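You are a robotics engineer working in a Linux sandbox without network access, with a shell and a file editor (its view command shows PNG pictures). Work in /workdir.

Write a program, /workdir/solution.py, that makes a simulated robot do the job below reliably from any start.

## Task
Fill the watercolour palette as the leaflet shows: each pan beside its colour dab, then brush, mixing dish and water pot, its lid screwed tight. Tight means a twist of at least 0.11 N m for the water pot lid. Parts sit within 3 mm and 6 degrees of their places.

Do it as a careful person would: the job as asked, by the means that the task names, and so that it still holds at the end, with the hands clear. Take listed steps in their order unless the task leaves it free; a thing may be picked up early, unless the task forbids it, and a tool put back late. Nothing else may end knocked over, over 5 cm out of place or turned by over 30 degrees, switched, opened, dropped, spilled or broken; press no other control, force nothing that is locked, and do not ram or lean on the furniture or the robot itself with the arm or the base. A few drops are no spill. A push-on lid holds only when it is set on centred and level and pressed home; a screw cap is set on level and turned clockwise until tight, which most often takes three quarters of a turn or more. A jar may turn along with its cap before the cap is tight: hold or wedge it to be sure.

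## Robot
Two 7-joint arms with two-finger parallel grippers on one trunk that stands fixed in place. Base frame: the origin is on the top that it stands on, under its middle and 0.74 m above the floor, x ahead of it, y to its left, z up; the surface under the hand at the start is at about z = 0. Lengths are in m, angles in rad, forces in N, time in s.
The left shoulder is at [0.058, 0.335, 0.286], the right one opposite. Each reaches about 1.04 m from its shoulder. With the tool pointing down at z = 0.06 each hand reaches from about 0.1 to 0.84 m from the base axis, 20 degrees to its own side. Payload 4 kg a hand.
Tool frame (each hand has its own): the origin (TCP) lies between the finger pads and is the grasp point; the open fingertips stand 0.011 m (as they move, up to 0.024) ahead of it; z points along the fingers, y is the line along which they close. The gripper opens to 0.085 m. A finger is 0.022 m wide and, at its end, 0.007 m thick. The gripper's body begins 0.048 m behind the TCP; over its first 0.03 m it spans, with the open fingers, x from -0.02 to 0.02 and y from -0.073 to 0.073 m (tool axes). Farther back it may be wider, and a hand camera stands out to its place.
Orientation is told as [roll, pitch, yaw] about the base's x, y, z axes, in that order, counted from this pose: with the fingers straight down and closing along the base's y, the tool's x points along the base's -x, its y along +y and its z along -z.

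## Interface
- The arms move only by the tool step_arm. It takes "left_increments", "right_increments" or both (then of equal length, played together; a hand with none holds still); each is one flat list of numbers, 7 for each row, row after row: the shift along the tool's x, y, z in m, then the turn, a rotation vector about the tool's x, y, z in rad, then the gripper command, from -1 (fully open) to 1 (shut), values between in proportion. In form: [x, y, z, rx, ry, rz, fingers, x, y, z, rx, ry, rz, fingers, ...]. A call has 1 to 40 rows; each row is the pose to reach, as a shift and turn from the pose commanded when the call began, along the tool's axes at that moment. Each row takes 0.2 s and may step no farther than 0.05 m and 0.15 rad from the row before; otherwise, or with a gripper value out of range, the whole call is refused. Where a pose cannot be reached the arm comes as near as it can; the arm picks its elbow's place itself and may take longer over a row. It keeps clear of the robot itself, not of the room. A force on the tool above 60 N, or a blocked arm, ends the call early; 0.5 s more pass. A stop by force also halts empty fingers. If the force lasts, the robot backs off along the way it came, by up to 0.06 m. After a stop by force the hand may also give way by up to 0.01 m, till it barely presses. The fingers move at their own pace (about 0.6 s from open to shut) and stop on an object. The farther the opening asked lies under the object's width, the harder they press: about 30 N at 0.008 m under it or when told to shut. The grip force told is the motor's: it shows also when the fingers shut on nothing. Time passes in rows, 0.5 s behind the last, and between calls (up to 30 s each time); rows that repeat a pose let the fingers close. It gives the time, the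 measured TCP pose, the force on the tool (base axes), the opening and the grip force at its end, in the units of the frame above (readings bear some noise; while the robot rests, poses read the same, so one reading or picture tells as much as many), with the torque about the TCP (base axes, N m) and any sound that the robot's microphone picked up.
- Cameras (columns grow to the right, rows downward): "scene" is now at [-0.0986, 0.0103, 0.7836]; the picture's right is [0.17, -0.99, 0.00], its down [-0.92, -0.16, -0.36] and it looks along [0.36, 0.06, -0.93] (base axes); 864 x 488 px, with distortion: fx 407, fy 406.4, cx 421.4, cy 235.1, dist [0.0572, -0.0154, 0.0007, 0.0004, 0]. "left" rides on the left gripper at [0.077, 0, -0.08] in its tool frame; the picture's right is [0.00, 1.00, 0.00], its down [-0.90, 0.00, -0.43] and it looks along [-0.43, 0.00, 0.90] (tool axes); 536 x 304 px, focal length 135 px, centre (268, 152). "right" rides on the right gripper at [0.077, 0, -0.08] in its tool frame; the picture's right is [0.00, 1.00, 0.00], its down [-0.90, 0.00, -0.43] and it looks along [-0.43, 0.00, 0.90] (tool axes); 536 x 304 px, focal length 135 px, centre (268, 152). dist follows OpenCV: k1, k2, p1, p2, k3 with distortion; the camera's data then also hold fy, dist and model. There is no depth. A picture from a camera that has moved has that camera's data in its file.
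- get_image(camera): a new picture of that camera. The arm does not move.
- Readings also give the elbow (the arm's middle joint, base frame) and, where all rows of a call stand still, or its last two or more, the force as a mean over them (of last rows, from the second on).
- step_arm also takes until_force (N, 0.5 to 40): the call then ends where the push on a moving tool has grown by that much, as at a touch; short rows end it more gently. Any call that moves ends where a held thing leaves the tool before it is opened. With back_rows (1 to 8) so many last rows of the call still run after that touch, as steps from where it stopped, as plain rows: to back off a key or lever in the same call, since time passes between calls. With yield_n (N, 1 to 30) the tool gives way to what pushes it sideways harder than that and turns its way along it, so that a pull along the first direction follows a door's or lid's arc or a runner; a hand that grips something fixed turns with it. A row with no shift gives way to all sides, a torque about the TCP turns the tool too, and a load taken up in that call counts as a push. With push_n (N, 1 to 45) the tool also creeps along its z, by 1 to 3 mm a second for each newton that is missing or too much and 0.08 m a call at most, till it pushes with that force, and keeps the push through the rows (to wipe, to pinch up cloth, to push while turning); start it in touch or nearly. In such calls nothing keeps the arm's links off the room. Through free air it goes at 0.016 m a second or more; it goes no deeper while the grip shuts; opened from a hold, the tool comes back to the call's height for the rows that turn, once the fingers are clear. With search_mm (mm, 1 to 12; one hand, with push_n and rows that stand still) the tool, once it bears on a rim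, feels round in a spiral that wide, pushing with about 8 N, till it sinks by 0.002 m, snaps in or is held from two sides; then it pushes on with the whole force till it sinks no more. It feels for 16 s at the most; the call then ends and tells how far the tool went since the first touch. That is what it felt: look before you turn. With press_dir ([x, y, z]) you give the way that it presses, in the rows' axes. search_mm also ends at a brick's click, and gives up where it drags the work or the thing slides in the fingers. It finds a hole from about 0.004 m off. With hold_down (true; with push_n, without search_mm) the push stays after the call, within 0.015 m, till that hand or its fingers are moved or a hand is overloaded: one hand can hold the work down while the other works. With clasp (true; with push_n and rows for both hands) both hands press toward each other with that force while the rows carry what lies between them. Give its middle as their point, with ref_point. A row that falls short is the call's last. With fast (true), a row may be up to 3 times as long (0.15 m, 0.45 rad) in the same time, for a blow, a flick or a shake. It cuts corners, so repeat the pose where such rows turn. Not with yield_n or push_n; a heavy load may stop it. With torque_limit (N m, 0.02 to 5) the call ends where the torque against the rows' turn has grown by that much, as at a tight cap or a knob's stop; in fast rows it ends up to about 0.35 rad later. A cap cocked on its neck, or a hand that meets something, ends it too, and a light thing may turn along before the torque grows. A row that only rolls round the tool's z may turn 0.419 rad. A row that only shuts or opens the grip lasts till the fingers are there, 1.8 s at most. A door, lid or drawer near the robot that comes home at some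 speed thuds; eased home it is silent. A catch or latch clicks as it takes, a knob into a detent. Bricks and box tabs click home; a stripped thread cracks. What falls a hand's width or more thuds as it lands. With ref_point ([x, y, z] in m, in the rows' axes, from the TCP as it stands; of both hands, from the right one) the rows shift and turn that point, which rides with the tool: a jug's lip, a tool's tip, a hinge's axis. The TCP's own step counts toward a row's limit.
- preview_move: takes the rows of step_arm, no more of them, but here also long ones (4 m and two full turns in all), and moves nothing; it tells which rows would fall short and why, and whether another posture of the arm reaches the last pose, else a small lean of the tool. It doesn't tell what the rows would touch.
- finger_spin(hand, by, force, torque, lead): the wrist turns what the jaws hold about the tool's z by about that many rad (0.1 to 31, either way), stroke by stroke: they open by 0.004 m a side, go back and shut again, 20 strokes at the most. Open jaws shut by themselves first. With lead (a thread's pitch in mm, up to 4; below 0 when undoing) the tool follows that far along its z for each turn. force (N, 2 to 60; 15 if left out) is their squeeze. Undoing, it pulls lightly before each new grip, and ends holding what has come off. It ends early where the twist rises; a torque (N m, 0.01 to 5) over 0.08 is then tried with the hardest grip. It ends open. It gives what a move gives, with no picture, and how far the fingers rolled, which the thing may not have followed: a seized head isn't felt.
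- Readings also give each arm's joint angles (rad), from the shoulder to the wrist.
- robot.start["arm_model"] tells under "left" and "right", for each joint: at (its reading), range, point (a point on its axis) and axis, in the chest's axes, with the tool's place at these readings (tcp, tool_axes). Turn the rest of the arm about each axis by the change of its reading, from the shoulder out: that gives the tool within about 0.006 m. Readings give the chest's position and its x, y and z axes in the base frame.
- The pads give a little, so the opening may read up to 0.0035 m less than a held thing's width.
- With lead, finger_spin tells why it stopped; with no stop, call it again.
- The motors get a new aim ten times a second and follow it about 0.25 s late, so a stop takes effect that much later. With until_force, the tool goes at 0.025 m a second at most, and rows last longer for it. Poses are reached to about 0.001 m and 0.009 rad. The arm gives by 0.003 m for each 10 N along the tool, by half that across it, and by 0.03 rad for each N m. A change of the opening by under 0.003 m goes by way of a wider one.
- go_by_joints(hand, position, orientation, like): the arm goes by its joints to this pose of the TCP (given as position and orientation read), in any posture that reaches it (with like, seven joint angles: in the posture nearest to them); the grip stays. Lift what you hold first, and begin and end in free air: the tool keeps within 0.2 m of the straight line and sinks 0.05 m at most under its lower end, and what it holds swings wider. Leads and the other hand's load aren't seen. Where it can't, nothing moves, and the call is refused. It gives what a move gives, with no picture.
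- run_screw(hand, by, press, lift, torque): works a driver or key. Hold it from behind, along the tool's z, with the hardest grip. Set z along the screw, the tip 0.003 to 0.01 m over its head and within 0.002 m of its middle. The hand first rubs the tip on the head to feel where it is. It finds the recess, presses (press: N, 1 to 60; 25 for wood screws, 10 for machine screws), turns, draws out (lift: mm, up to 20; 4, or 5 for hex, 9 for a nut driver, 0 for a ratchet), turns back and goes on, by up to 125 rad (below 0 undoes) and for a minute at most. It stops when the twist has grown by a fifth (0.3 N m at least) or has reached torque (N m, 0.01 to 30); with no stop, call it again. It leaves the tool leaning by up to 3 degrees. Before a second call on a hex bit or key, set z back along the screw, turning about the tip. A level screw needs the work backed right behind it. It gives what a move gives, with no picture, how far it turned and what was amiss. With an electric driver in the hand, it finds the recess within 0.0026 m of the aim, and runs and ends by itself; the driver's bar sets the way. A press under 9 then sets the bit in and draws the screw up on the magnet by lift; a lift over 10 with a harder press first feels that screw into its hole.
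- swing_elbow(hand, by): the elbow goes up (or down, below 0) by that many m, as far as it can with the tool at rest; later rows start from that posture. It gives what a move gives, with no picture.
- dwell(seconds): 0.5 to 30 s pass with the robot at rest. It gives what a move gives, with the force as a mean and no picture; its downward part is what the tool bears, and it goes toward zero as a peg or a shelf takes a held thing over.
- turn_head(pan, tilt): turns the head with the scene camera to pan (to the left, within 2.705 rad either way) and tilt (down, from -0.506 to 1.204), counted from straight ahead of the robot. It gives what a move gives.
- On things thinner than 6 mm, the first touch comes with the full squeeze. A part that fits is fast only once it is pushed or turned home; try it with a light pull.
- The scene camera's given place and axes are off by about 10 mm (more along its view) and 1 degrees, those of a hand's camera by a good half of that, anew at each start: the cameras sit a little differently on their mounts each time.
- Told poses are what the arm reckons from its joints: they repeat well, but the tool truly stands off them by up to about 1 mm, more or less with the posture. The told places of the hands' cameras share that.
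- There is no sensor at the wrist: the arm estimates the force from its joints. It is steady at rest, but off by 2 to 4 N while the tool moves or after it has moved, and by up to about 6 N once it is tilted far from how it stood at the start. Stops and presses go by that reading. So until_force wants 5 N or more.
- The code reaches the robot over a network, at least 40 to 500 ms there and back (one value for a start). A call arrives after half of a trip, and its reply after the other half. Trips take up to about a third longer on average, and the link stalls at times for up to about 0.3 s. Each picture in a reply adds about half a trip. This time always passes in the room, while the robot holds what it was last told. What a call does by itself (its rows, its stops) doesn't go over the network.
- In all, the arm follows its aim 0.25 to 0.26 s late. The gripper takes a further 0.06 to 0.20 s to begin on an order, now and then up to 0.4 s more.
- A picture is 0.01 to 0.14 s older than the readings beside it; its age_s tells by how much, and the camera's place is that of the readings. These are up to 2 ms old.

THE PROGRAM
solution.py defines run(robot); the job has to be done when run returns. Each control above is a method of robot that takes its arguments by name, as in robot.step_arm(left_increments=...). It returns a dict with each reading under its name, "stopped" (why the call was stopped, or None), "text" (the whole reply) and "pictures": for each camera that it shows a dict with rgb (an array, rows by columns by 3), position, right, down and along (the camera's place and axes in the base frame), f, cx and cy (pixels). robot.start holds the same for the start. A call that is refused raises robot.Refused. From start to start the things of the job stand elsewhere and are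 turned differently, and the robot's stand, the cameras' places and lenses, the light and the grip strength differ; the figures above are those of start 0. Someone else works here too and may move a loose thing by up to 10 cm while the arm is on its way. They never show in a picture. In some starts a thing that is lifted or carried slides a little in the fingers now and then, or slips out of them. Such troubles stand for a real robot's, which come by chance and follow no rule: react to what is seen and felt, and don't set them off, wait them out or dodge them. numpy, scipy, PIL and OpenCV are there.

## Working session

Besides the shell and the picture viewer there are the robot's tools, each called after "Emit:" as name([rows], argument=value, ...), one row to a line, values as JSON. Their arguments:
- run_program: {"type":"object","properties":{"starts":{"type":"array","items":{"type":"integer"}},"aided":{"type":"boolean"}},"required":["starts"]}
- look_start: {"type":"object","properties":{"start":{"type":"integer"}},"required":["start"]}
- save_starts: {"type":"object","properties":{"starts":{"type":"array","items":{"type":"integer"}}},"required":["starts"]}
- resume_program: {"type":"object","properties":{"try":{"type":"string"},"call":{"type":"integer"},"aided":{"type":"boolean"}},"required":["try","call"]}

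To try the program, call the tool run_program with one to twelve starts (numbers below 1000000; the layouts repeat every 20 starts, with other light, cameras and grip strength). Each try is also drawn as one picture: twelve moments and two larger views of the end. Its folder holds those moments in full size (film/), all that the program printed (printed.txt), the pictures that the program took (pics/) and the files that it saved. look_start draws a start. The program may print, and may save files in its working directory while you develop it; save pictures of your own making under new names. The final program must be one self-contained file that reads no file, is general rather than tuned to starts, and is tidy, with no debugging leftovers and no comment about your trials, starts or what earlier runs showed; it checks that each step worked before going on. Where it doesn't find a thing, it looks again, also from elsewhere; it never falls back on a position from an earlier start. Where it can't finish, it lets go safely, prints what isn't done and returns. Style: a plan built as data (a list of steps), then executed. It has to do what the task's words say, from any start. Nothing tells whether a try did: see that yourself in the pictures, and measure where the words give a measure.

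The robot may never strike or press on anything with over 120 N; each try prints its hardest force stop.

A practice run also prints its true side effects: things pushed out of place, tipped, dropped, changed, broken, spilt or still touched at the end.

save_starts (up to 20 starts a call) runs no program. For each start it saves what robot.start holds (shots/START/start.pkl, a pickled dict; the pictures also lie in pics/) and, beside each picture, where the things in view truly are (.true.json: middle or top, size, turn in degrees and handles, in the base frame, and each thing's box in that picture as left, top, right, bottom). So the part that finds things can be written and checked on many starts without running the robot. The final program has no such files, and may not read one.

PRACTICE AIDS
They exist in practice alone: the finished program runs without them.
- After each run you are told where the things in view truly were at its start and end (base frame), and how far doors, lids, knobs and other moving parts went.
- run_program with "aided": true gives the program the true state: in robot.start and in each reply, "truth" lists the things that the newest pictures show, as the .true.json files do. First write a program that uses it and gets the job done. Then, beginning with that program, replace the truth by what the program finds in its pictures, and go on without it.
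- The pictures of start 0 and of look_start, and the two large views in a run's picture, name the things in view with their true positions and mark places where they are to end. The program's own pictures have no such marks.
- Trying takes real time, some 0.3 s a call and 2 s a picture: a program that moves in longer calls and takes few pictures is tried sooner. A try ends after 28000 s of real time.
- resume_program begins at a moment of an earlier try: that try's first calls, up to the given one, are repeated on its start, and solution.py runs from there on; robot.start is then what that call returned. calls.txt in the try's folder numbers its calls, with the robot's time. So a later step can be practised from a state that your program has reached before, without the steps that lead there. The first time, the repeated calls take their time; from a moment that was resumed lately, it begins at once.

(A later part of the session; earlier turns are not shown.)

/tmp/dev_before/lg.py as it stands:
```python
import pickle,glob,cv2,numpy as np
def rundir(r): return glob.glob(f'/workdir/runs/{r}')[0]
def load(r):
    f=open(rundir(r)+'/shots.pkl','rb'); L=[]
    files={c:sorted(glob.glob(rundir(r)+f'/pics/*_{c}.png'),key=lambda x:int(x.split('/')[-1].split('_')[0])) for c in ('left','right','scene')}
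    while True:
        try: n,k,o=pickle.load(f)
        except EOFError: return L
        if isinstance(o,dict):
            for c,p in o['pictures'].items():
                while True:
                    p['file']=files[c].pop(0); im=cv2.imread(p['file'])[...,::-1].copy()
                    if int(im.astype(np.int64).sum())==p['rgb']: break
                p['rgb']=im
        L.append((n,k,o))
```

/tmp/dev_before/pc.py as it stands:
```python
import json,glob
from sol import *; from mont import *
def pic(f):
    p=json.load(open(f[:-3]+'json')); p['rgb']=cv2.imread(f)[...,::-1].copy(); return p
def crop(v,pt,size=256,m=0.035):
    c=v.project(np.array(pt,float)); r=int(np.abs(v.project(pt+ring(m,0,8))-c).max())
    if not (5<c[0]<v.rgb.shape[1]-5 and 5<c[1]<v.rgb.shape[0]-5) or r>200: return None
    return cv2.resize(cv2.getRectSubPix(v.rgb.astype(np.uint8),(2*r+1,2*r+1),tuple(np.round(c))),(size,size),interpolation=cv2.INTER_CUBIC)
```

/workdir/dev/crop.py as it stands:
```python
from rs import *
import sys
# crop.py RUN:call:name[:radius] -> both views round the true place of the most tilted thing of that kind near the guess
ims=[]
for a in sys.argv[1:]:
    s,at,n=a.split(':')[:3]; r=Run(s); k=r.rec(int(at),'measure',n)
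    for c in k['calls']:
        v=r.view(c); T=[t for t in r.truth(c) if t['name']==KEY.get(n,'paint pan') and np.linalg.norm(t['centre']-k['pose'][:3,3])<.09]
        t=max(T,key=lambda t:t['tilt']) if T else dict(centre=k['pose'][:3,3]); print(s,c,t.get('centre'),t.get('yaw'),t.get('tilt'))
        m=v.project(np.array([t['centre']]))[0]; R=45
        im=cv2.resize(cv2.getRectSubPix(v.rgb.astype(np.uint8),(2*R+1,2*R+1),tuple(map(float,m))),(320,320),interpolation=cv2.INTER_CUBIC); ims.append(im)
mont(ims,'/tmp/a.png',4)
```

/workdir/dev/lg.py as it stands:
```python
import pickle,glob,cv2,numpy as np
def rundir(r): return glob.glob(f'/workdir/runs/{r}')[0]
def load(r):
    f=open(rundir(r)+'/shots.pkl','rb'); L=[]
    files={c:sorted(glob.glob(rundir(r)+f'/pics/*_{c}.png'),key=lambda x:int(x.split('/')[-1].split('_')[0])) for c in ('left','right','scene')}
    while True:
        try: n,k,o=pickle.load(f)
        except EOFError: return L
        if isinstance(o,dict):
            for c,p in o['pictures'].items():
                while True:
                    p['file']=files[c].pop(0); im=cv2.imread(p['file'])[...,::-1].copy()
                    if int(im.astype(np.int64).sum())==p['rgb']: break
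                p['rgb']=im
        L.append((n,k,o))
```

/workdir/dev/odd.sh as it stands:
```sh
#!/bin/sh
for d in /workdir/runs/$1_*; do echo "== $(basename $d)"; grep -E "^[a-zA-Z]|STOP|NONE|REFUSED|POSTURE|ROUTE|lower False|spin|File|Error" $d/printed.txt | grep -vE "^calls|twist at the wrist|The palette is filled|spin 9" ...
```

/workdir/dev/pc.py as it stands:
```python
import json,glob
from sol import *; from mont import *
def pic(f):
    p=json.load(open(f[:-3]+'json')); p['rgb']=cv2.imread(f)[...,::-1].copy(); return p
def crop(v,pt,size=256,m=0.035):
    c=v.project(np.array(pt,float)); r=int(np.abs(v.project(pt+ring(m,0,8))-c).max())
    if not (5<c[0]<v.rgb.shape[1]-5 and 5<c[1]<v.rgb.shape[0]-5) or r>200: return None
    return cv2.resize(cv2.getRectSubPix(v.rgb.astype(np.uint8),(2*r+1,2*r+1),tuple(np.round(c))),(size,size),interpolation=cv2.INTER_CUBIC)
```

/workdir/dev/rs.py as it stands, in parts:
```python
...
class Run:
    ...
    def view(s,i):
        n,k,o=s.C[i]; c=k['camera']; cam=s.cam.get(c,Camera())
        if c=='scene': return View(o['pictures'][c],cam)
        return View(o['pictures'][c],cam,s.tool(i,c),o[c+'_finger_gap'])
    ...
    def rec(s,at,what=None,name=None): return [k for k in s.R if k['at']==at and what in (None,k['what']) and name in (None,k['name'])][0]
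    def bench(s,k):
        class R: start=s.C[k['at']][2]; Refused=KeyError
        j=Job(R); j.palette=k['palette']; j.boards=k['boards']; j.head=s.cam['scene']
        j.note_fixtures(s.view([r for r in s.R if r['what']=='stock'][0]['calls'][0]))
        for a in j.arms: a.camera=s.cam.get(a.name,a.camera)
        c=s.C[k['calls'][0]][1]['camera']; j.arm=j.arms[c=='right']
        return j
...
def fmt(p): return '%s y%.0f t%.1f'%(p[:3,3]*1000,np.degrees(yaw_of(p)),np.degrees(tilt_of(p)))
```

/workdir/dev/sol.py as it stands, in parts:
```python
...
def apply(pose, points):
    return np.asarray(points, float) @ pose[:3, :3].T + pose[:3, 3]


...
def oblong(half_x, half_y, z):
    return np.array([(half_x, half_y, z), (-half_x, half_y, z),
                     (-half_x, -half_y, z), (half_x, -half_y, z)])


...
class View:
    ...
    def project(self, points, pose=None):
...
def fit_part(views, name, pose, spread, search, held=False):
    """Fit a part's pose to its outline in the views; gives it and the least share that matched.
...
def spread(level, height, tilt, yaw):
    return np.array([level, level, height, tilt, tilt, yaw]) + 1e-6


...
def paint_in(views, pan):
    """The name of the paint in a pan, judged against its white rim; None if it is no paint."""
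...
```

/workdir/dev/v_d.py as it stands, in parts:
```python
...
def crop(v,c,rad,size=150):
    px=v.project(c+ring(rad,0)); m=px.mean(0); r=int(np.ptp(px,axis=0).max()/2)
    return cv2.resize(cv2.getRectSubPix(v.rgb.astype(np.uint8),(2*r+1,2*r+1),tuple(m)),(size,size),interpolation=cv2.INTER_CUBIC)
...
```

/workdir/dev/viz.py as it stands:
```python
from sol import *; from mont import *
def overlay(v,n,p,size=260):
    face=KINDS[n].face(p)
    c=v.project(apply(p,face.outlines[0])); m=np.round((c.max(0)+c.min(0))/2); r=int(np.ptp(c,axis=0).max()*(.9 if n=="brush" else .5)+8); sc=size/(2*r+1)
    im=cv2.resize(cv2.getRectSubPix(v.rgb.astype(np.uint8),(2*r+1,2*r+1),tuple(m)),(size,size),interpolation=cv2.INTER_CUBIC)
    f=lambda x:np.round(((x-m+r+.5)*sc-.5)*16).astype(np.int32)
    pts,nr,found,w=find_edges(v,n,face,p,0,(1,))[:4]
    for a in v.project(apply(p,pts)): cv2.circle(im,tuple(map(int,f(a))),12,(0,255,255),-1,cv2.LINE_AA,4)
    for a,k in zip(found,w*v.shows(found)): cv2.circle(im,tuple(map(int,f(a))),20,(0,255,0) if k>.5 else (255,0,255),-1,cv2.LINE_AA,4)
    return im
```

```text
start 107: the program ran to its end; ended at 769 s after 387 calls; force stops 0; side effects: none; picture: runs/022_start107/film.png
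truly, at the start (base frame, m): paint pan middle [0.463, 0.214, 0.012], turned -104.0 degrees; paint pan middle [0.209, 0.127, 0.01], turned 134.0 degrees; paint pan middle [0.241, -0.223, 0.012], turned 1.0 degrees; paint pan middle [0.311, 0.207, 0.012], turned 50.0 degrees; paint pan middle [0.104, 0.218, 0.006], turned 165.0 degrees; paint pan middle [0.312, -0.405, 0.012], turned 19.0 degrees; paint pan middle [0.377, 0.112, 0.012], turned 77.0 degrees; paint pan middle [0.456, 0.154, 0.012], turned -101.0 degrees; paint pan middle [0.266, 0.247, 0.012], turned 112.0 degrees; paint pan middle [0.184, -0.241, 0.006], turned 45.0 degrees; paint pan middle [0.351, 0.314, 0.012], turned 63.0 degrees; paint pan middle [0.46, 0.302, 0.012], turned -1.0 degrees; pocket brush middle [0.439, -0.322, 0.018], turned -90.0 degrees; square water pot middle [0.359, -0.237, 0.024], turned -90.0 degrees; mixing dish middle [0.359, -0.384, 0.014], turned -90.0 degrees; water pot lid middle [0.36, -0.293, 0.012], turned -93.0 degrees
truly, at the end (base frame, m): paint pan middle [0.341, 0.045, 0.024], turned -90.0 degrees; paint pan middle [0.341, 0.022, 0.024], turned 90.0 degrees; paint pan middle [0.341, -0.001, 0.024], turned 90.0 degrees; paint pan middle [0.341, -0.025, 0.024], turned 90.0 degrees; paint pan middle [0.341, -0.048, 0.024], turned 90.0 degrees; paint pan middle [0.341, -0.072, 0.024], turned 90.0 degrees; paint pan middle [0.279, 0.045, 0.024], turned 90.0 degrees; paint pan middle [0.279, 0.022, 0.024], turned 90.0 degrees; paint pan middle [0.279, -0.001, 0.024], turned 90.0 degrees; paint pan middle [0.279, -0.025, 0.024], turned 90.0 degrees; paint pan middle [0.278, -0.048, 0.024], turned -90.0 degrees; paint pan middle [0.278, -0.072, 0.024], turned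 -91.0 degrees; pocket brush middle [0.31, -0.022, 0.03], turned -90.0 degrees; square water pot middle [0.342, -0.127, 0.036], turned -90.0 degrees; mixing dish middle [0.278, -0.127, 0.026], turned -44.0 degrees; water pot lid middle [0.342, -0.127, 0.053], turned 111.0 degrees
                                                                                                                                                                                                                                                                                                                                                                                                                                                                                                                                                                                                                                                                                                                                                                                                                                                                                                                                                                                                                                                                                                                                                                                                                                                                                                                                                                                                                                                                                                                                                                                                                                                                                                                                                                                                                                                                                                                                                                                                                                                                                                                                                                                                       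                                                                                                                                                                                                                                                                                                                                                      
calls 387 sim 769.1 real 1335 cpu 124

start 108: the program ran to its end; ended at 851 s after 387 calls; force stops 0; side effects: none; picture: runs/022_start108/film.png
truly, at the start (base frame, m): paint pan middle [0.441, 0.32, 0.012], turned -23.0 degrees; paint pan middle [0.221, 0.284, 0.012], turned -132.0 degrees; paint pan middle [0.304, -0.164, 0.012], turned 115.0 degrees; paint pan middle [0.33, 0.325, 0.012], turned -81.0 degrees; paint pan middle [0.262, 0.383, 0.012], turned 52.0 degrees; paint pan middle [0.119, -0.195, 0.006], turned -85.0 degrees; paint pan middle [0.376, 0.288, 0.012], turned 81.0 degrees; paint pan middle [0.431, 0.139, 0.006], turned 172.0 degrees; paint pan middle [0.252, 0.325, 0.012], turned -81.0 degrees; paint pan middle [0.2, -0.195, 0.006], turned -142.0 degrees; paint pan middle [0.323, 0.408, 0.012], turned -2.0 degrees; paint pan middle [0.519, 0.368, 0.006], turned -15.0 degrees; pocket brush middle [0.426, -0.266, 0.018], turned -95.0 degrees; square water pot middle [0.385, -0.171, 0.024], turned 39.0 degrees; mixing dish middle [0.357, -0.307, 0.014], turned 87.0 degrees; water pot lid middle [0.348, -0.245, 0.012], turned -95.0 degrees
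truly, at the end (base frame, m): paint pan middle [0.341, 0.144, 0.024], turned -90.0 degrees; paint pan middle [0.341, 0.121, 0.024], turned 90.0 degrees; paint pan middle [0.341, 0.098, 0.024], turned 90.0 degrees; paint pan middle [0.341, 0.075, 0.024], turned -90.0 degrees; paint pan middle [0.341, 0.051, 0.024], turned 90.0 degrees; paint pan middle [0.341, 0.028, 0.024], turned -90.0 degrees; paint pan middle [0.279, 0.145, 0.024], turned -90.0 degrees; paint pan middle [0.279, 0.121, 0.024], turned -90.0 degrees; paint pan middle [0.278, 0.099, 0.024], turned -90.0 degrees; paint pan middle [0.278, 0.075, 0.024], turned -90.0 degrees; paint pan middle [0.279, 0.052, 0.024], turned -90.0 degrees; paint pan middle [0.279, 0.028, 0.024], turned -90.0 degrees; pocket brush middle [0.31, 0.077, 0.03], turned -90.0 degrees; square water pot middle [0.342, -0.027, 0.036], turned 92.0 degrees; mixing dish middle [0.278, -0.027, 0.026], turned 91.0 degrees; water pot lid middle [0.342, -0.027, 0.053], turned 94.0 degrees
                                                                                                                                                                                                                                                                                                                                                                                                                                                                                                                                                                                                                                                                                                                                                                                                                                                                                                                                                                                                                                                                                                                                                                                                                                                                                                                                                                                                                   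                                                                                                                                                                                                                                                                                                                                                                                                                                                                                                                                                                                                                                                                                                                                                                                                                                                                                                                                                                                                                                                                                                                                          
calls 387 sim 850.5 real 1429 cpu 120

start 109: the program ran to its end; ended at 856 s after 434 calls; force stops 0; side effects: none; picture: runs/022_start109/film.png
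truly, at the start (base frame, m): paint pan middle [0.408, 0.425, 0.012], turned -93.0 degrees; paint pan middle [0.195, 0.303, 0.006], turned 1.0 degrees; paint pan middle [0.225, -0.083, 0.012], turned -149.0 degrees; paint pan middle [0.277, 0.419, 0.012], turned -165.0 degrees; paint pan middle [0.088, -0.146, 0.006], turned 179.0 degrees; paint pan middle [0.269, 0.341, 0.012], turned 172.0 degrees; paint pan middle [0.442, 0.379, 0.012], turned 139.0 degrees; paint pan middle [0.163, 0.503, 0.006], turned -171.0 degrees; paint pan middle [0.22, -0.176, 0.012], turned 67.0 degrees; paint pan middle [0.31, 0.485, 0.012], turned -101.0 degrees; paint pan middle [0.386, 0.478, 0.012], turned 120.0 degrees; pocket brush middle [0.415, -0.154, 0.018], turned -84.0 degrees; square water pot middle [0.314, -0.061, 0.024], turned 133.0 degrees; mixing dish middle [0.366, -0.237, 0.014], turned -156.0 degrees; water pot lid middle [0.374, -0.139, 0.012], turned -2.0 degrees; palette leaflet middle [0.592, 0.044, 0.133], turned -88.0 degrees
truly, at the end (base frame, m): paint pan middle [0.341, 0.244, 0.024], turned -90.0 degrees; paint pan middle [0.341, 0.221, 0.024], turned -90.0 degrees; paint pan middle [0.341, 0.198, 0.024], turned -90.0 degrees; paint pan middle [0.341, 0.175, 0.024], turned 90.0 degrees; paint pan middle [0.341, 0.152, 0.024], turned 90.0 degrees; paint pan middle [0.34, 0.129, 0.024], turned -90.0 degrees; paint pan middle [0.279, 0.245, 0.024], turned 90.0 degrees; paint pan middle [0.279, 0.221, 0.024], turned 90.0 degrees; paint pan middle [0.279, 0.198, 0.024], turned 90.0 degrees; paint pan middle [0.279, 0.175, 0.024], turned 90.0 degrees; paint pan middle [0.279, 0.151, 0.024], turned -90.0 degrees; paint pan middle [0.279, 0.129, 0.024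], turned 90.0 degrees; pocket brush middle [0.31, 0.178, 0.03], turned -90.0 degrees; square water pot middle [0.342, 0.073, 0.036], turned -179.0 degrees; mixing dish middle [0.279, 0.073, 0.026], turned -143.0 degrees; water pot lid middle [0.342, 0.073, 0.053], turned -173.0 degrees
                                                                                                                                                                                                                                                                                                                                                                                                                                                                                                                                                                                                                                                                                                                                                                                                                                                                                                                                                                                                                                                                                                                                                                                                                                                                                                                                                                                                                                                                                                                                                                                                                                                                                                                                                                                                                                                                                                                                                                                                                                                                                                                                                                                                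                                                                                                                                                                                                                                                                                                                                                             
calls 434 sim 856.1 real 1508 cpu 134

start 110: the program ran to its end; ended at 840 s after 427 calls; force stops 0; side effects: none; picture: runs/022_start110/film.png
truly, at the start (base frame, m): paint pan middle [0.402, 0.284, 0.012], turned 176.0 degrees; paint pan middle [0.127, 0.238, 0.006], turned 94.0 degrees; paint pan middle [0.149, -0.095, 0.006], turned -11.0 degrees; paint pan middle [0.327, 0.295, 0.012], turned 90.0 degrees; paint pan middle [0.275, 0.465, 0.006], turned 72.0 degrees; paint pan middle [0.152, -0.349, 0.006], turned 141.0 degrees; paint pan middle [0.292, 0.227, 0.012], turned 108.0 degrees; paint pan middle [0.368, 0.234, 0.012], turned -160.0 degrees; paint pan middle [0.213, 0.305, 0.012], turned -75.0 degrees; paint pan middle [0.242, -0.181, 0.012], turned -180.0 degrees; paint pan middle [0.355, 0.385, 0.012], turned -81.0 degrees; paint pan middle [0.463, 0.406, 0.006], turned -167.0 degrees; pocket brush middle [0.413, -0.235, 0.018], turned -90.0 degrees; square water pot middle [0.333, -0.15, 0.024], turned -90.0 degrees; mixing dish middle [0.264, -0.305, 0.014], turned 41.0 degrees; water pot lid middle [0.339, -0.207, 0.012], turned 171.0 degrees
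truly, at the end (base frame, m): paint pan middle [0.34, 0.145, 0.024], turned -90.0 degrees; paint pan middle [0.34, 0.121, 0.024], turned 90.0 degrees; paint pan middle [0.34, 0.098, 0.024], turned 90.0 degrees; paint pan middle [0.34, 0.075, 0.024], turned 90.0 degrees; paint pan middle [0.34, 0.051, 0.024], turned -91.0 degrees; paint pan middle [0.34, 0.028, 0.024], turned 90.0 degrees; paint pan middle [0.278, 0.145, 0.024], turned 90.0 degrees; paint pan middle [0.278, 0.122, 0.024], turned -90.0 degrees; paint pan middle [0.277, 0.098, 0.024], turned -90.0 degrees; paint pan middle [0.277, 0.075, 0.024], turned 90.0 degrees; paint pan middle [0.278, 0.052, 0.024], turned -90.0 degrees; paint pan middle [0.278, 0.029, 0.024], turned 90.0 degrees; pocket brush middle [0.309, 0.077, 0.03], turned -90.0 degrees; square water pot middle [0.341, -0.027, 0.036], turned -89.0 degrees; mixing dish middle [0.277, -0.027, 0.026], turned 56.0 degrees; water pot lid middle [0.341, -0.027, 0.053], turned 5.0 degrees
                                                                                                                                                                                                                                                                                                                                                                                                                                                                                                                                                                                                                                                                                                                                                                                                                                                                                                                                                                                                                                                                                                                                                                                                                                                                                                                                                                                                                            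                                                                                                                                                                                                                                                                                                                                                                                                                                                                                                                                                                                                                                                                                                                                                                                                                                                                                                                                                                                                                                                                                                                                 
calls 427 sim 839.6 real 1427 cpu 106

start 111: the program ran to its end; ended at 849 s after 444 calls; force stops 0; side effects: none; picture: runs/022_start111/film.png
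truly, at the start (base frame, m): paint pan middle [0.337, 0.386, 0.012], turned 51.0 degrees; paint pan middle [0.156, 0.255, 0.011], turned 38.0 degrees; paint pan middle [0.164, -0.109, 0.012], turned -75.0 degrees; paint pan middle [0.278, 0.362, 0.012], turned -78.0 degrees; paint pan middle [0.038, 0.45, 0.006], turned -119.0 degrees; paint pan middle [0.054, -0.21, 0.006], turned -130.0 degrees; paint pan middle [0.255, 0.285, 0.012], turned 13.0 degrees; paint pan middle [0.329, 0.277, 0.012], turned -47.0 degrees; paint pan middle [0.147, 0.301, 0.01], turned 76.0 degrees; paint pan middle [0.228, -0.208, 0.012], turned 160.0 degrees; paint pan middle [0.227, 0.415, 0.012], turned 74.0 degrees; paint pan middle [0.353, 0.438, 0.012], turned -90.0 degrees; pocket brush middle [0.363, -0.185, 0.018], turned -90.0 degrees; square water pot middle [0.278, -0.084, 0.024], turned 48.0 degrees; mixing dish middle [0.429, -0.386, 0.008], turned 34.0 degrees; water pot lid middle [0.291, -0.153, 0.012], turned 156.0 degrees
truly, at the end (base frame, m): paint pan middle [0.291, 0.195, 0.024], turned 90.0 degrees; paint pan middle [0.291, 0.172, 0.024], turned -90.0 degrees; paint pan middle [0.291, 0.148, 0.024], turned -91.0 degrees; paint pan middle [0.291, 0.125, 0.024], turned 90.0 degrees; paint pan middle [0.291, 0.102, 0.024], turned 90.0 degrees; paint pan middle [0.291, 0.078, 0.024], turned -90.0 degrees; paint pan middle [0.229, 0.195, 0.024], turned -90.0 degrees; paint pan middle [0.229, 0.171, 0.024], turned -90.0 degrees; paint pan middle [0.228, 0.148, 0.024], turned 90.0 degrees; paint pan middle [0.228, 0.125, 0.024], turned 90.0 degrees; paint pan middle [0.228, 0.101, 0.024], turned 90.0 degrees; paint pan middle [0.228, 0.078, 0.024], turned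 90.0 degrees; pocket brush middle [0.26, 0.128, 0.03], turned -90.0 degrees; square water pot middle [0.292, 0.023, 0.036], turned 1.0 degrees; mixing dish middle [0.228, 0.023, 0.026], turned 105.0 degrees; water pot lid middle [0.292, 0.023, 0.053], turned -8.0 degrees
                                                                                                                                                                                                                                                                                                                                                                                                                                                                                                                                                                                                                                                                                                                                                                                                                                                                                                                                                                                                                                                                                                                                                                                                                                                                                                                                                                                                                                                                                                                                                                                                                                                                                                                                                                                                                                                                                                                                                                                                                                                                                                                                                                                                               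                                                                                                                                                                                                                                                                                                                                              
calls 444 sim 848.7 real 1572 cpu 168

start 112: the program ran to its end; ended at 1596 s after 913 calls; force stops 0; side effects: none; picture: runs/022_start112/film.png
truly, at the start (base frame, m): paint pan middle [0.348, 0.192, 0.012], turned 82.0 degrees; paint pan middle [0.08, 0.178, 0.006], turned 74.0 degrees; paint pan middle [0.162, -0.259, 0.01], turned 48.0 degrees; paint pan middle [0.298, 0.219, 0.012], turned 95.0 degrees; paint pan middle [0.199, 0.332, 0.012], turned 78.0 degrees; paint pan middle [0.228, -0.426, 0.012], turned -166.0 degrees; paint pan middle [0.264, 0.177, 0.012], turned 126.0 degrees; paint pan middle [0.372, 0.133, 0.012], turned 70.0 degrees; paint pan middle [0.099, 0.248, 0.006], turned -79.0 degrees; paint pan middle [0.222, -0.369, 0.012], turned 120.0 degrees; paint pan middle [0.303, 0.269, 0.012], turned 65.0 degrees; paint pan middle [0.463, 0.222, 0.006], turned -106.0 degrees; pocket brush middle [0.369, -0.357, 0.018], turned -94.0 degrees; square water pot middle [0.296, -0.267, 0.024], turned -94.0 degrees; mixing dish middle [0.285, -0.413, 0.014], turned -94.0 degrees; water pot lid middle [0.291, -0.339, 0.012], turned -94.0 degrees
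truly, at the end (base frame, m): paint pan middle [0.291, 0.044, 0.024], turned 90.0 degrees; paint pan middle [0.291, 0.021, 0.024], turned 90.0 degrees; paint pan middle [0.291, -0.002, 0.024], turned 90.0 degrees; paint pan middle [0.291, -0.025, 0.024], turned 89.0 degrees; paint pan middle [0.291, -0.049, 0.024], turned 90.0 degrees; paint pan middle [0.291, -0.072, 0.024], turned -90.0 degrees; paint pan middle [0.229, 0.045, 0.024], turned 90.0 degrees; paint pan middle [0.229, 0.021, 0.024], turned 90.0 degrees; paint pan middle [0.229, -0.001, 0.024], turned -90.0 degrees; paint pan middle [0.229, -0.025, 0.024], turned 90.0 degrees; paint pan middle [0.229, -0.048, 0.024], turned 90.0 degrees; paint pan middle [0.229, -0.071, 0.024], turned -90.0 degrees; pocket brush middle [0.26, -0.022, 0.03], turned -90.0 degrees; square water pot middle [0.292, -0.127, 0.036], turned -90.0 degrees; mixing dish middle [0.228, -0.127, 0.026], turned -21.0 degrees; water pot lid middle [0.352, -0.328, 0.019], turned -59.0 degrees
                                                                                                                                                                                                                                                                                                                                                                                                                                                                                                                                                                                                                                                                                                                                                                                                                                                                                                                                                                                                                                                                                                                                                                                                                                                                                                                                                                                                             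                                                                                                                                                                                                                                                                                                                                                                                                                                                                                                                                                                                                                                                                                                                                                                                                                                                                                                                                                                                                                                                                                                                                               
calls 913 sim 1595.5 real 2466 cpu 243

start 113: the program ran to its end; ended at 1022 s after 485 calls; force stops 0; side effects: none; picture: runs/022_start113/film.png
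truly, at the start (base frame, m): paint pan middle [0.332, 0.2, 0.012], turned -138.0 degrees; paint pan middle [0.154, 0.116, 0.011], turned 85.0 degrees; paint pan middle [0.178, -0.268, 0.012], turned 148.0 degrees; paint pan middle [0.28, 0.225, 0.012], turned -81.0 degrees; paint pan middle [0.172, 0.266, 0.012], turned -126.0 degrees; paint pan middle [0.261, -0.494, 0.006], turned -131.0 degrees; paint pan middle [0.28, 0.153, 0.012], turned -99.0 degrees; paint pan middle [0.411, 0.141, 0.01], turned 64.0 degrees; paint pan middle [0.146, 0.212, 0.006], turned -15.0 degrees; paint pan middle [0.233, -0.319, 0.012], turned -119.0 degrees; paint pan middle [0.307, 0.271, 0.012], turned 20.0 degrees; paint pan middle [0.529, 0.255, 0.006], turned 131.0 degrees; pocket brush middle [0.363, -0.335, 0.018], turned -90.0 degrees; square water pot middle [0.283, -0.25, 0.024], turned -90.0 degrees; mixing dish middle [0.258, -0.412, 0.014], turned 126.0 degrees; water pot lid middle [0.283, -0.322, 0.012], turned -90.0 degrees
truly, at the end (base frame, m): paint pan middle [0.291, 0.044, 0.024], turned -90.0 degrees; paint pan middle [0.291, 0.022, 0.024], turned 90.0 degrees; paint pan middle [0.291, -0.002, 0.024], turned -90.0 degrees; paint pan middle [0.292, -0.025, 0.024], turned -90.0 degrees; paint pan middle [0.291, -0.049, 0.024], turned -90.0 degrees; paint pan middle [0.291, -0.072, 0.024], turned -90.0 degrees; paint pan middle [0.229, 0.044, 0.024], turned -90.0 degrees; paint pan middle [0.229, 0.022, 0.024], turned -90.0 degrees; paint pan middle [0.229, -0.002, 0.024], turned 90.0 degrees; paint pan middle [0.229, -0.025, 0.024], turned -90.0 degrees; paint pan middle [0.229, -0.048, 0.024], turned -90.0 degrees; paint pan middle [0.229, -0.071,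 0.024], turned -90.0 degrees; pocket brush middle [0.26, -0.023, 0.03], turned -90.0 degrees; square water pot middle [0.292, -0.127, 0.036], turned -89.0 degrees; mixing dish middle [0.228, -0.128, 0.026], turned -166.0 degrees; water pot lid middle [0.292, -0.127, 0.053], turned 122.0 degrees
                                                                                                                                                                                                                                                                                                                                                                                                                                                                                                                                                                                                                                                                                                                                                                                                                                                                                                                                                                                                                                                                                                                                                                                                                                                                                                                                                                                                                                                                                                                                                                                                                                                                                                                                                                                                                                                                                                                                                                                                                                                                                                                                                                                       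                                                                                                                                                                                                                                                                                                                                                                     
calls 485 sim 1021.5 real 1692 cpu 150
```

```bash
cd /workdir; dev/odd.sh 022 110 8; grep -vE "thought to be|^\s*$|stock" runs/022_start112/printed.txt | sed -n '/plan lid/,$p' | cut -c1-150 | head -24; cat /tmp/re.txt /tmp/re2.txt | grep -v each | cut -c1-170 | grep -v "new None" | head -24
```

```text
== 022_start102
put green: the fingers did not close on it
  [191 362s] measure green NONE at [456.6 271.8  11.4] y-38 t18.9| err [-64.4 -26.2   5.4] y-9 true t0
put green: gone
== 022_start103
== 022_start104
  [446 796s] measure lid NONE at [ 286.1 -237.8   12.2] y86 t0.2| err [63.1 37.2  0.2] y3 true t0
put lid: gone
== 022_start105
== 022_start106
== 022_start107
  [222 422s] measure black NONE at [349.3 315.6  12. ] y150 t0.0| err [-1.7  1.6 -0. ] y-3 true t0
== 022_start108
  [102 238s] measure black NONE at [323.5 404.6  12. ] y-90 t0.0| err [ 0.5 -3.4 -0. ] y2 true t0
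  [229 483s] measure black NONE at [323.8 410.   12. ] y-96 t0.0| err [0.8 2.  0. ] y-4 true t0
== 022_start109
put ochre: gone
  [253 505s] measure ochre NONE at [ 388.6 -367.4    6.2] y122 t1.3| err [ 168.6 -191.4   -5.8] y-35 true t0
put ochre: gone
== 022_start110
== 022_start111
  [176 351s] ROUTE gap 1 at 4/6 left [  58.8 -205.    72.8] y51 t15.0 solid [  84.5 -341.1  494.4] [ 65.   65.
  [178 353s] measure blue NONE at [  55.1 -209.5    6. ] y-39 t0.1| err [64.1 13.5 -0. ] y-1 true t0
put blue: gone
  [179 355s] ROUTE gap -9 at 0/5 left [  59.  -205.   107.5] y51 t15.0 solid [  84.5 -341.1  494.4] [ 65.   65
== 022_start112
     10 put lid: it does not sit in its place
Not done: put lid; inspect dish lid; inspect yellow orange red pink purple blue teal green ochre brown grey bl
== 022_start113
  [158 331s] measure black NONE at [306.1 271.3  12. ] y108 t0.0| err [-0.9  0.3  0. ] y-2 true t0
  [172 356s] measure pink NONE at [291.7 -25.8  24. ] y-180 t0.0| err [ 0.7 -0.8  0. ] y0 true t0
put pink: gone
  [307 633s] ROUTE gap 1 at 2/4 right [ 447.9 -349.7   53.6] y-150 t0.0 solid [543.7 -61.  124.7] [ 25. 216. 1
  [384 696s] plan lid right w34 lean15/15 play14 c0.4/0.8 STAGE 0.7s
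  [388 704s] measure lid [ 290.6 -339.1   12.1] y-141 t2.3 c0.01  | err [-0.4 -0.1  0.1] y43 true t0
  [388 704s] plan lid right w34 lean15/15 play14 c0.4/0.6 STAGE 0.9s
  [397 717s] plan lid right w34 lean0/0 play14 c0.2/0.8  0.1s
  [401 724s] measure lid [ 350.9 -331.9   18.7] y-58 t29.5 c0.04  | err [-0.1 -0.9 -0.3] y26 true t28
  [401 724s] plan lid right w34 lean4/30 play14 c1.0/1.4 STAGE 0.8s
  [401 724s] plan lid right w34 lean4/30 play14 c1.0/1.4 STAGE 0.9s
  [405 735s] measure lid [ 350.9 -331.8   18.8] y-56 t30.0 c0.02  | err [-0.1 -0.8 -0.2] y28 true t28
  [405 735s] plan lid right w34 lean3/30 play14 c1.0/1.3 STAGE 0.8s
  [414 749s] plan lid right w34 lean0/0 play14 c0.2/0.8  0.1s
  [418 754s] measure lid [ 351.3 -329.7   18.6] y-52 t29.7 c0.05  | err [ 0.3 -0.7 -0.4] y23 true t28
  [418 754s] plan lid right w34 lean7/30 play14 c1.0/1.3 STAGE 1.2s
  [427 774s] plan lid right w34 lean0/0 play14 c0.2/0.9  0.1s
  [431 780s] measure lid [ 351.2 -329.5   19.5] y-59 t29.7 c0.04  | err [ 0.2 -0.5 -0.5] y-15 true t28
  [431 780s] plan lid right w34 lean19/15 play14 c0.6/1.2 STAGE 0.9s
put lid: it does not sit in its place
  [440 796s] plan lid right w34 lean0/0 play14 c0.2/0.8  0.1s
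  [444 801s] measure lid [ 350.6 -328.8   18.6] y-72 t29.9 c0.05  | err [ 0.6 -0.8 -0.4] y25 true t28
  [444 801s] plan lid right w34 lean7/30 play14 c1.0/1.4 STAGE 1.0s
  [453 818s] plan lid right w34 lean0/0 play14 c0.2/0.8  0.1s
  [457 823s] measure lid [ 351.9 -330.4   18.8] y-31 t29.5 c0.04  | err [-0.1 -0.4 -0.2] y42 true t28
  [457 823s] plan lid right w34 lean7/30 play14 c1.0/1.3 STAGE 1.0s
  [466 842s] plan lid right w34 lean0/0 play14 c0.2/0.8  0.1s
  [470 847s] measure lid [ 350.3 -327.8   18.4] y-71 t29.7 c0.05  | err [ 0.3 -0.8 -0.6] y-28 true t28
017_start72 314 grey old [228.9 -71.3  23.9] y-180 t6.3 c0.00 | new grey[229.9 -51.3  26.6] y-179 t15.8 c0.18 | true ([0.229, -0.049, 0.024], 0)
019_start26 104 yellow old [388.8 312.9  11.5] y-84 t2.4 c0.29 | new green[388.8 312.9  11.5] y-84 t1.9 c0.08 | true ([0.389, 0.313, 0.012], 0)
019_start26 188 red old None | new red[340.4 193.3  26. ] y-160 t167.8 c0.34 | true ([0.341, 0.193, 0.027], 163)
019_start26 313 red old [152.2 419.5   5.6] y7 t175.0 c0.37 | new ochre[152.9 419.3   5.7] y170 t1.6 c0.03 | true ([0.153, 0.419, 0.006], 0)
019_start26 317 red old [152.3 419.    5.4] y108 t175.6 c0.29 | new ochre[152.6 419.1   5.7] y170 t0.7 c0.11 | true ([0.153, 0.419, 0.006], 0)
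019_start26 317 ochre old None | new ochre[152.6 419.1   5.7] y170 t1.0 c0.11 | true ([0.153, 0.419, 0.006], 0)
019_start26 420 red old None | new red[320.7 305.6  18.6] y-179 t135.2 c0.28 | true ([0.32, 0.31, 0.012], 0)
019_start26 490 red old [340.  429.2  12.1] y-164 t176.8 c0.33 | new pink[340.2 429.3  11.5] y-60 t1.8 c0.02 | true ([0.34, 0.429, 0.012], 0)
019_start26 490 pink old None | new pink[340.3 429.3  11.6] y120 t1.8 c0.02 | true ([0.34, 0.429, 0.012], 0)
019_start26 722 red old None | new red[296.3 237.8  37. ] y91 t96.9 c0.38 | true ([0.341, 0.245, 0.024], 0)
019_start30 250 black old [341.7 164.1  26.1] y1 t19.9 c0.21 | new black[318.2 185.2   9.1] y18 t93.7 c0.20 | true ([0.319, 0.185, 0.01], 90)
019_start30 254 grey old None | new grey[318.3 185.1   9.1] y18 t93.4 c0.15 | true ([0.319, 0.185, 0.01], 90)
019_start30 311 grey old None | new grey[284.8 234.4  11.7] y116 t177.1 c0.22 | true ([0.285, 0.234, 0.012], 180)
019_start30 315 grey old None | new grey[284.7 234.8  11.4] y117 t178.4 c0.23 | true ([0.285, 0.234, 0.012], 180)
019_start30 505 dish old [274.  -95.2  13.8] y8 t3.1 c0.40 | new dish[275.1 -92.9  15.2] y177 t23.1 c0.20 | true ([0.275, -0.093, 0.015], 23)
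021_start31 88 orange old None | new orange[233.5 -25.4  14.1] y76 t140.2 c0.23 | true ([0.233, -0.026, 0.014], 138)
021_start31 146 orange old None | new orange[233.5 -25.1  14.2] y77 t140.6 c0.26 | true ([0.233, -0.026, 0.014], 138)
021_start31 167 orange old None | new orange[233.5 -25.1  14.6] y81 t140.7 c0.31 | true ([0.233, -0.026, 0.014], 138)
021_start31 194 orange old None | new orange[233.6 -25.1  14.8] y83 t138.7 c0.33 | true ([0.233, -0.026, 0.014], 138)
021_start31 206 orange old None | new orange[233.1 -24.9  15. ] y96 t139.6 c0.37 | true ([0.233, -0.026, 0.014], 138)
021_start31 234 orange old None | new orange[233.2 -25.   14.2] y96 t139.7 c0.23 | true ([0.233, -0.026, 0.014], 138)
021_start31 279 orange old [254.8 285.6  12. ] y-77 t1.0 c0.12 | new orange[259.1 226.1  37.4] y88 t99.8 c0.36 | true ([0.255, 0.285, 0.012], 0)
021_start31 287 orange old [277.9 362.5  11.3] y11 t0.3 c0.00 | new pink[277.9 362.5  11.4] y11 t0.4 c0.00 | true ([0.278, 0.362, 0.012], 0)
021_start31 302 orange old None | new orange[233.6 -25.3  13.4] y100 t140.1 c0.18 | true ([0.233, -0.026, 0.014], 138)
```

```bash
cd /workdir; ls runs/022_start102 runs/022_start102/film; grep -E "spin|lower" runs/022_start102/printed.txt | tail -2; cd dev; ./py crop.py 022_start112:401:lid 022_start113:172:pink 022_start108:229:black 022_start113:158:black  >/dev/null
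```

```text
runs/022_start102:
calls.txt
film
film.png
pics
printed.txt
shots.pkl
solution.py

runs/022_start102/film:
00_0s.png
01_25s.png
02_63s.png
03_107s.png
04_140s.png
05_178s.png
06_256s.png
07_324s.png
08_407s.png
09_504s.png
10_693s.png
11_815s.png
  [416 744s] lower True [0.2 0.3 0.4] palette [310.2  87.1   0. ] y-0 t0.0
  [417 788s] spin 9.442 [0.3426, -0.0272, 0.0726]
```

View /tmp/a.png

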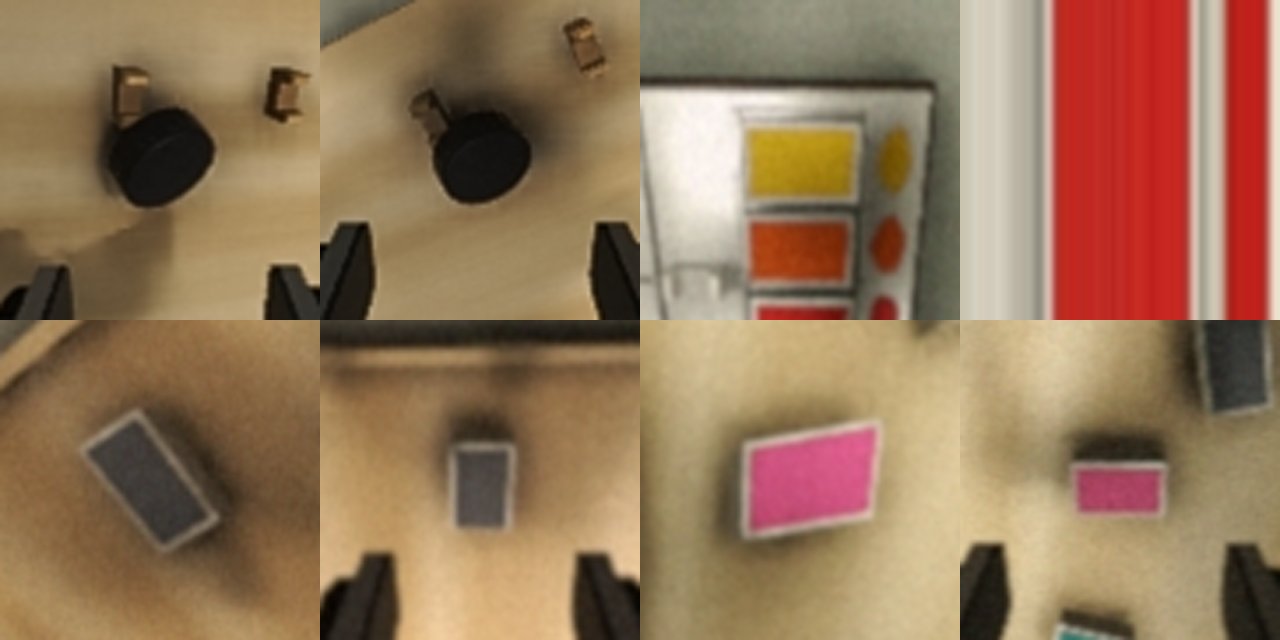

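```bash
cd /workdir/dev; cat > t_x.py <<'E'
from rs import *
r=Run('022_start113'); k=r.rec(172,'measure','pink'); vs=[r.view(c) for c in k['calls']]; j=r.bench(k)
q,m=fit_part(vs,'pink',k['pose'],spread(0.005, 0.006, 0.15, 0.2), 5); print(fmt(q),m,paint_in(vs,q),[fit_part([v],'pink',q,spread(0,0,0,0),1)[1] for v in vs])
ims=[]
for v in vs:
    im=v.rgb.astype(np.uint8).copy(); im[v.clear==0]//=2
    cv2.polylines(im,[v.project(apply(k['pose'],oblong(.017,.012,.006))).astype(np.int32)],True,(0,255,0)); ims.append(im)
a=np.hstack(ims)
from PIL import Image
f=Image.open('../runs/022_start102/film.png'); print(f.size); w,h=f.size
b=np.array(f.convert('RGB').crop((0,int(h*.58),w,h))); b=cv2.resize(b,(a.shape[1],b.shape[0]*a.shape[1]//w),interpolation=cv2.INTER_AREA)
Image.fromarray(np.vstack([a,b])).save('/tmp/a.png')
E
./py t_x.py; grep -A6 "measure pink NONE" ../runs/022_start113/printed.txt | cut -c1-130
```

```text
[291.9 -27.1  26. ] y178 t6.9 0.4418192538211108 pink [np.float64(0.42484649718973816), np.float64(0.9642857142857143)]
(1280, 1000)
  [172 356s] measure pink NONE at [291.7 -25.8  24. ] y-180 t0.0| err [ 0.7 -0.8  0. ] y0 true t0
  [172 356s] stock 3.1s pink(291,-26)3.7 MISSING blue black
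put pink: it is not where it was thought to be
  [176 368s] measure pink [291.5 -26.1  23.6] y0 t0.7 c0.00  | err [ 0.5 -1.1 -0.4] y0 true t0
  [180 377s] stock 2.1s blue(264,-492)4.8 MISSING black
  [184 391s] measure blue [ 261.2 -494.5    6.3] y-41 t3.0 c0.10  | err [ 0.2 -0.5  0.3] y-0 true t0
  [184 391s] plan blue right w30 lean15/15 play14 c1.3/2.7  1.5s
```

View /tmp/a.png

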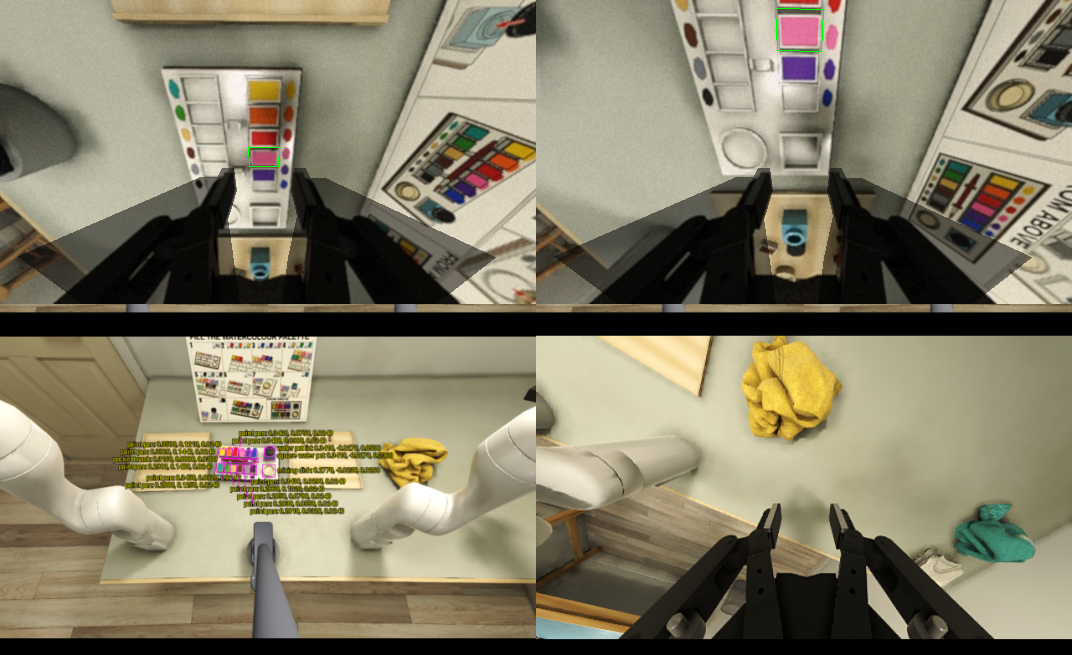

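```bash
cd /workdir/dev; ./py -c "
from PIL import Image
o=Image.new('RGB',(1080,420))
for i,s in enumerate((102,108)):
    f=Image.open('../runs/022_start%d/film.png'%s).convert('RGB'); o.paste(f.crop((250,725,340,795)).resize((540,420),Image.BICUBIC),(540*i,0))
o.save('/tmp/a.png')"
```

```text
(no output)
```

View /tmp/a.png

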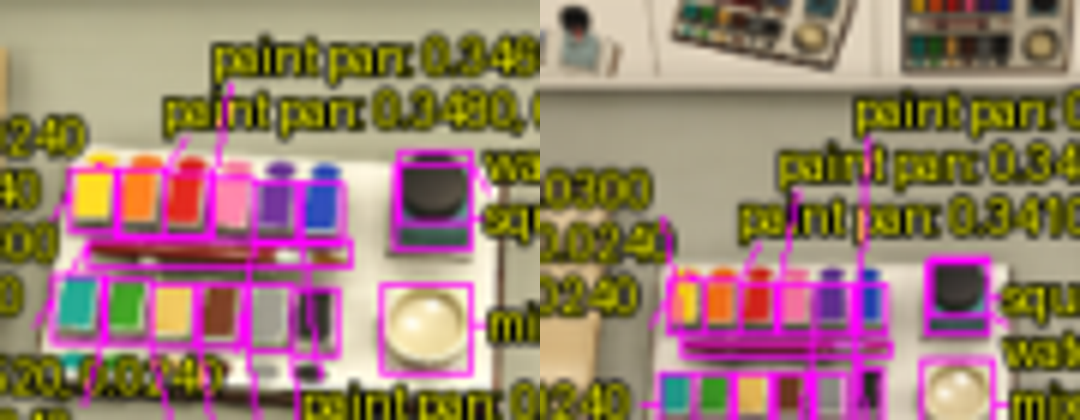

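```bash
cd /workdir/dev; cat > t_x.py <<'E'
import pickle,glob,os,numpy as np
rows=[]
for d in sorted(glob.glob('../runs/01[3679]_*')+glob.glob('../runs/02*')):
    f=open(d+'/shots.pkl','rb'); L=[]
    try:
        while 1: L.append(pickle.load(f))
    except Exception: pass
    I=[i for i,(n,k,o) in enumerate(L) if n=='finger_spin']
    if not I: continue
    i=I[-1]; k,o=L[i][1:]; h=k['hand']
    P=[(j,x[1]['palette']) for j,x in enumerate(L) if x[0][0]=='#']
    a=[p for j,p in P if j<i][-1]; b=P[-1][1]; y=lambda p:np.degrees(np.arctan2(p[1,0],p[0,0]))
    prev=[x[2] for x in L[:i] if x[0]=='step_arm'][-1]
    rows.append((round(y(b)-y(a),1),os.path.basename(d),h,len(I),o['fingers rolled'],round(o['t']-prev['t']),o[h+'_torque'][2],o[h+'_force'][2],o['text']))
rows.sort()
for r in rows[:9]: print(r[:-1])
print(len(rows),[r[0] for r in rows[9::4]]); print([l for l in rows[0][-1].split('\n') if not l.startswith(('left','right','chest'))])
E
./py t_x.py | sed 's/np.float64//g'
```

```text
((-3.7), '022_start102', 'right', 1, 9.442, 45, -0.02, 0.6)
((-3.4), '020_start29', 'left', 1, 9.268, 54, -0.38, -0.8)
((-1.7), '016_start42', 'right', 1, 9.163, 44, -0.01, 0.2)
((-1.1), '016_start73', 'right', 1, 9.46, 44, 0.07, -0.4)
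((-1.0), '019_start32', 'right', 1, 9.529, 45, -0.04, -0.3)
((-0.6), '013_start35', 'right', 1, 9.355, 45, 0.12, 0.4)
((-0.6), '020_start31', 'right', 1, 9.721, 45, -0.09, -1.8)
((-0.6), '020_start39', 'right', 2, 1.658, 65, 0.1, -0.9)
((-0.5), '017_start55', 'right', 1, 9.355, 45, 0.0, 0.3)
57 [(-0.5), (-0.2), (-0.1), (-0.1), (0.0), (0.0), (0.0), (-0.0), (0.0), (-0.0), (0.1), (0.1)]
['t: 788.2', 'head pan, tilt: [-0.002, 1.152]', 'fingers rolled: 9.442', 'strokes: 5', 'stopped: the twist at the wrist rose to the torque asked for']
```

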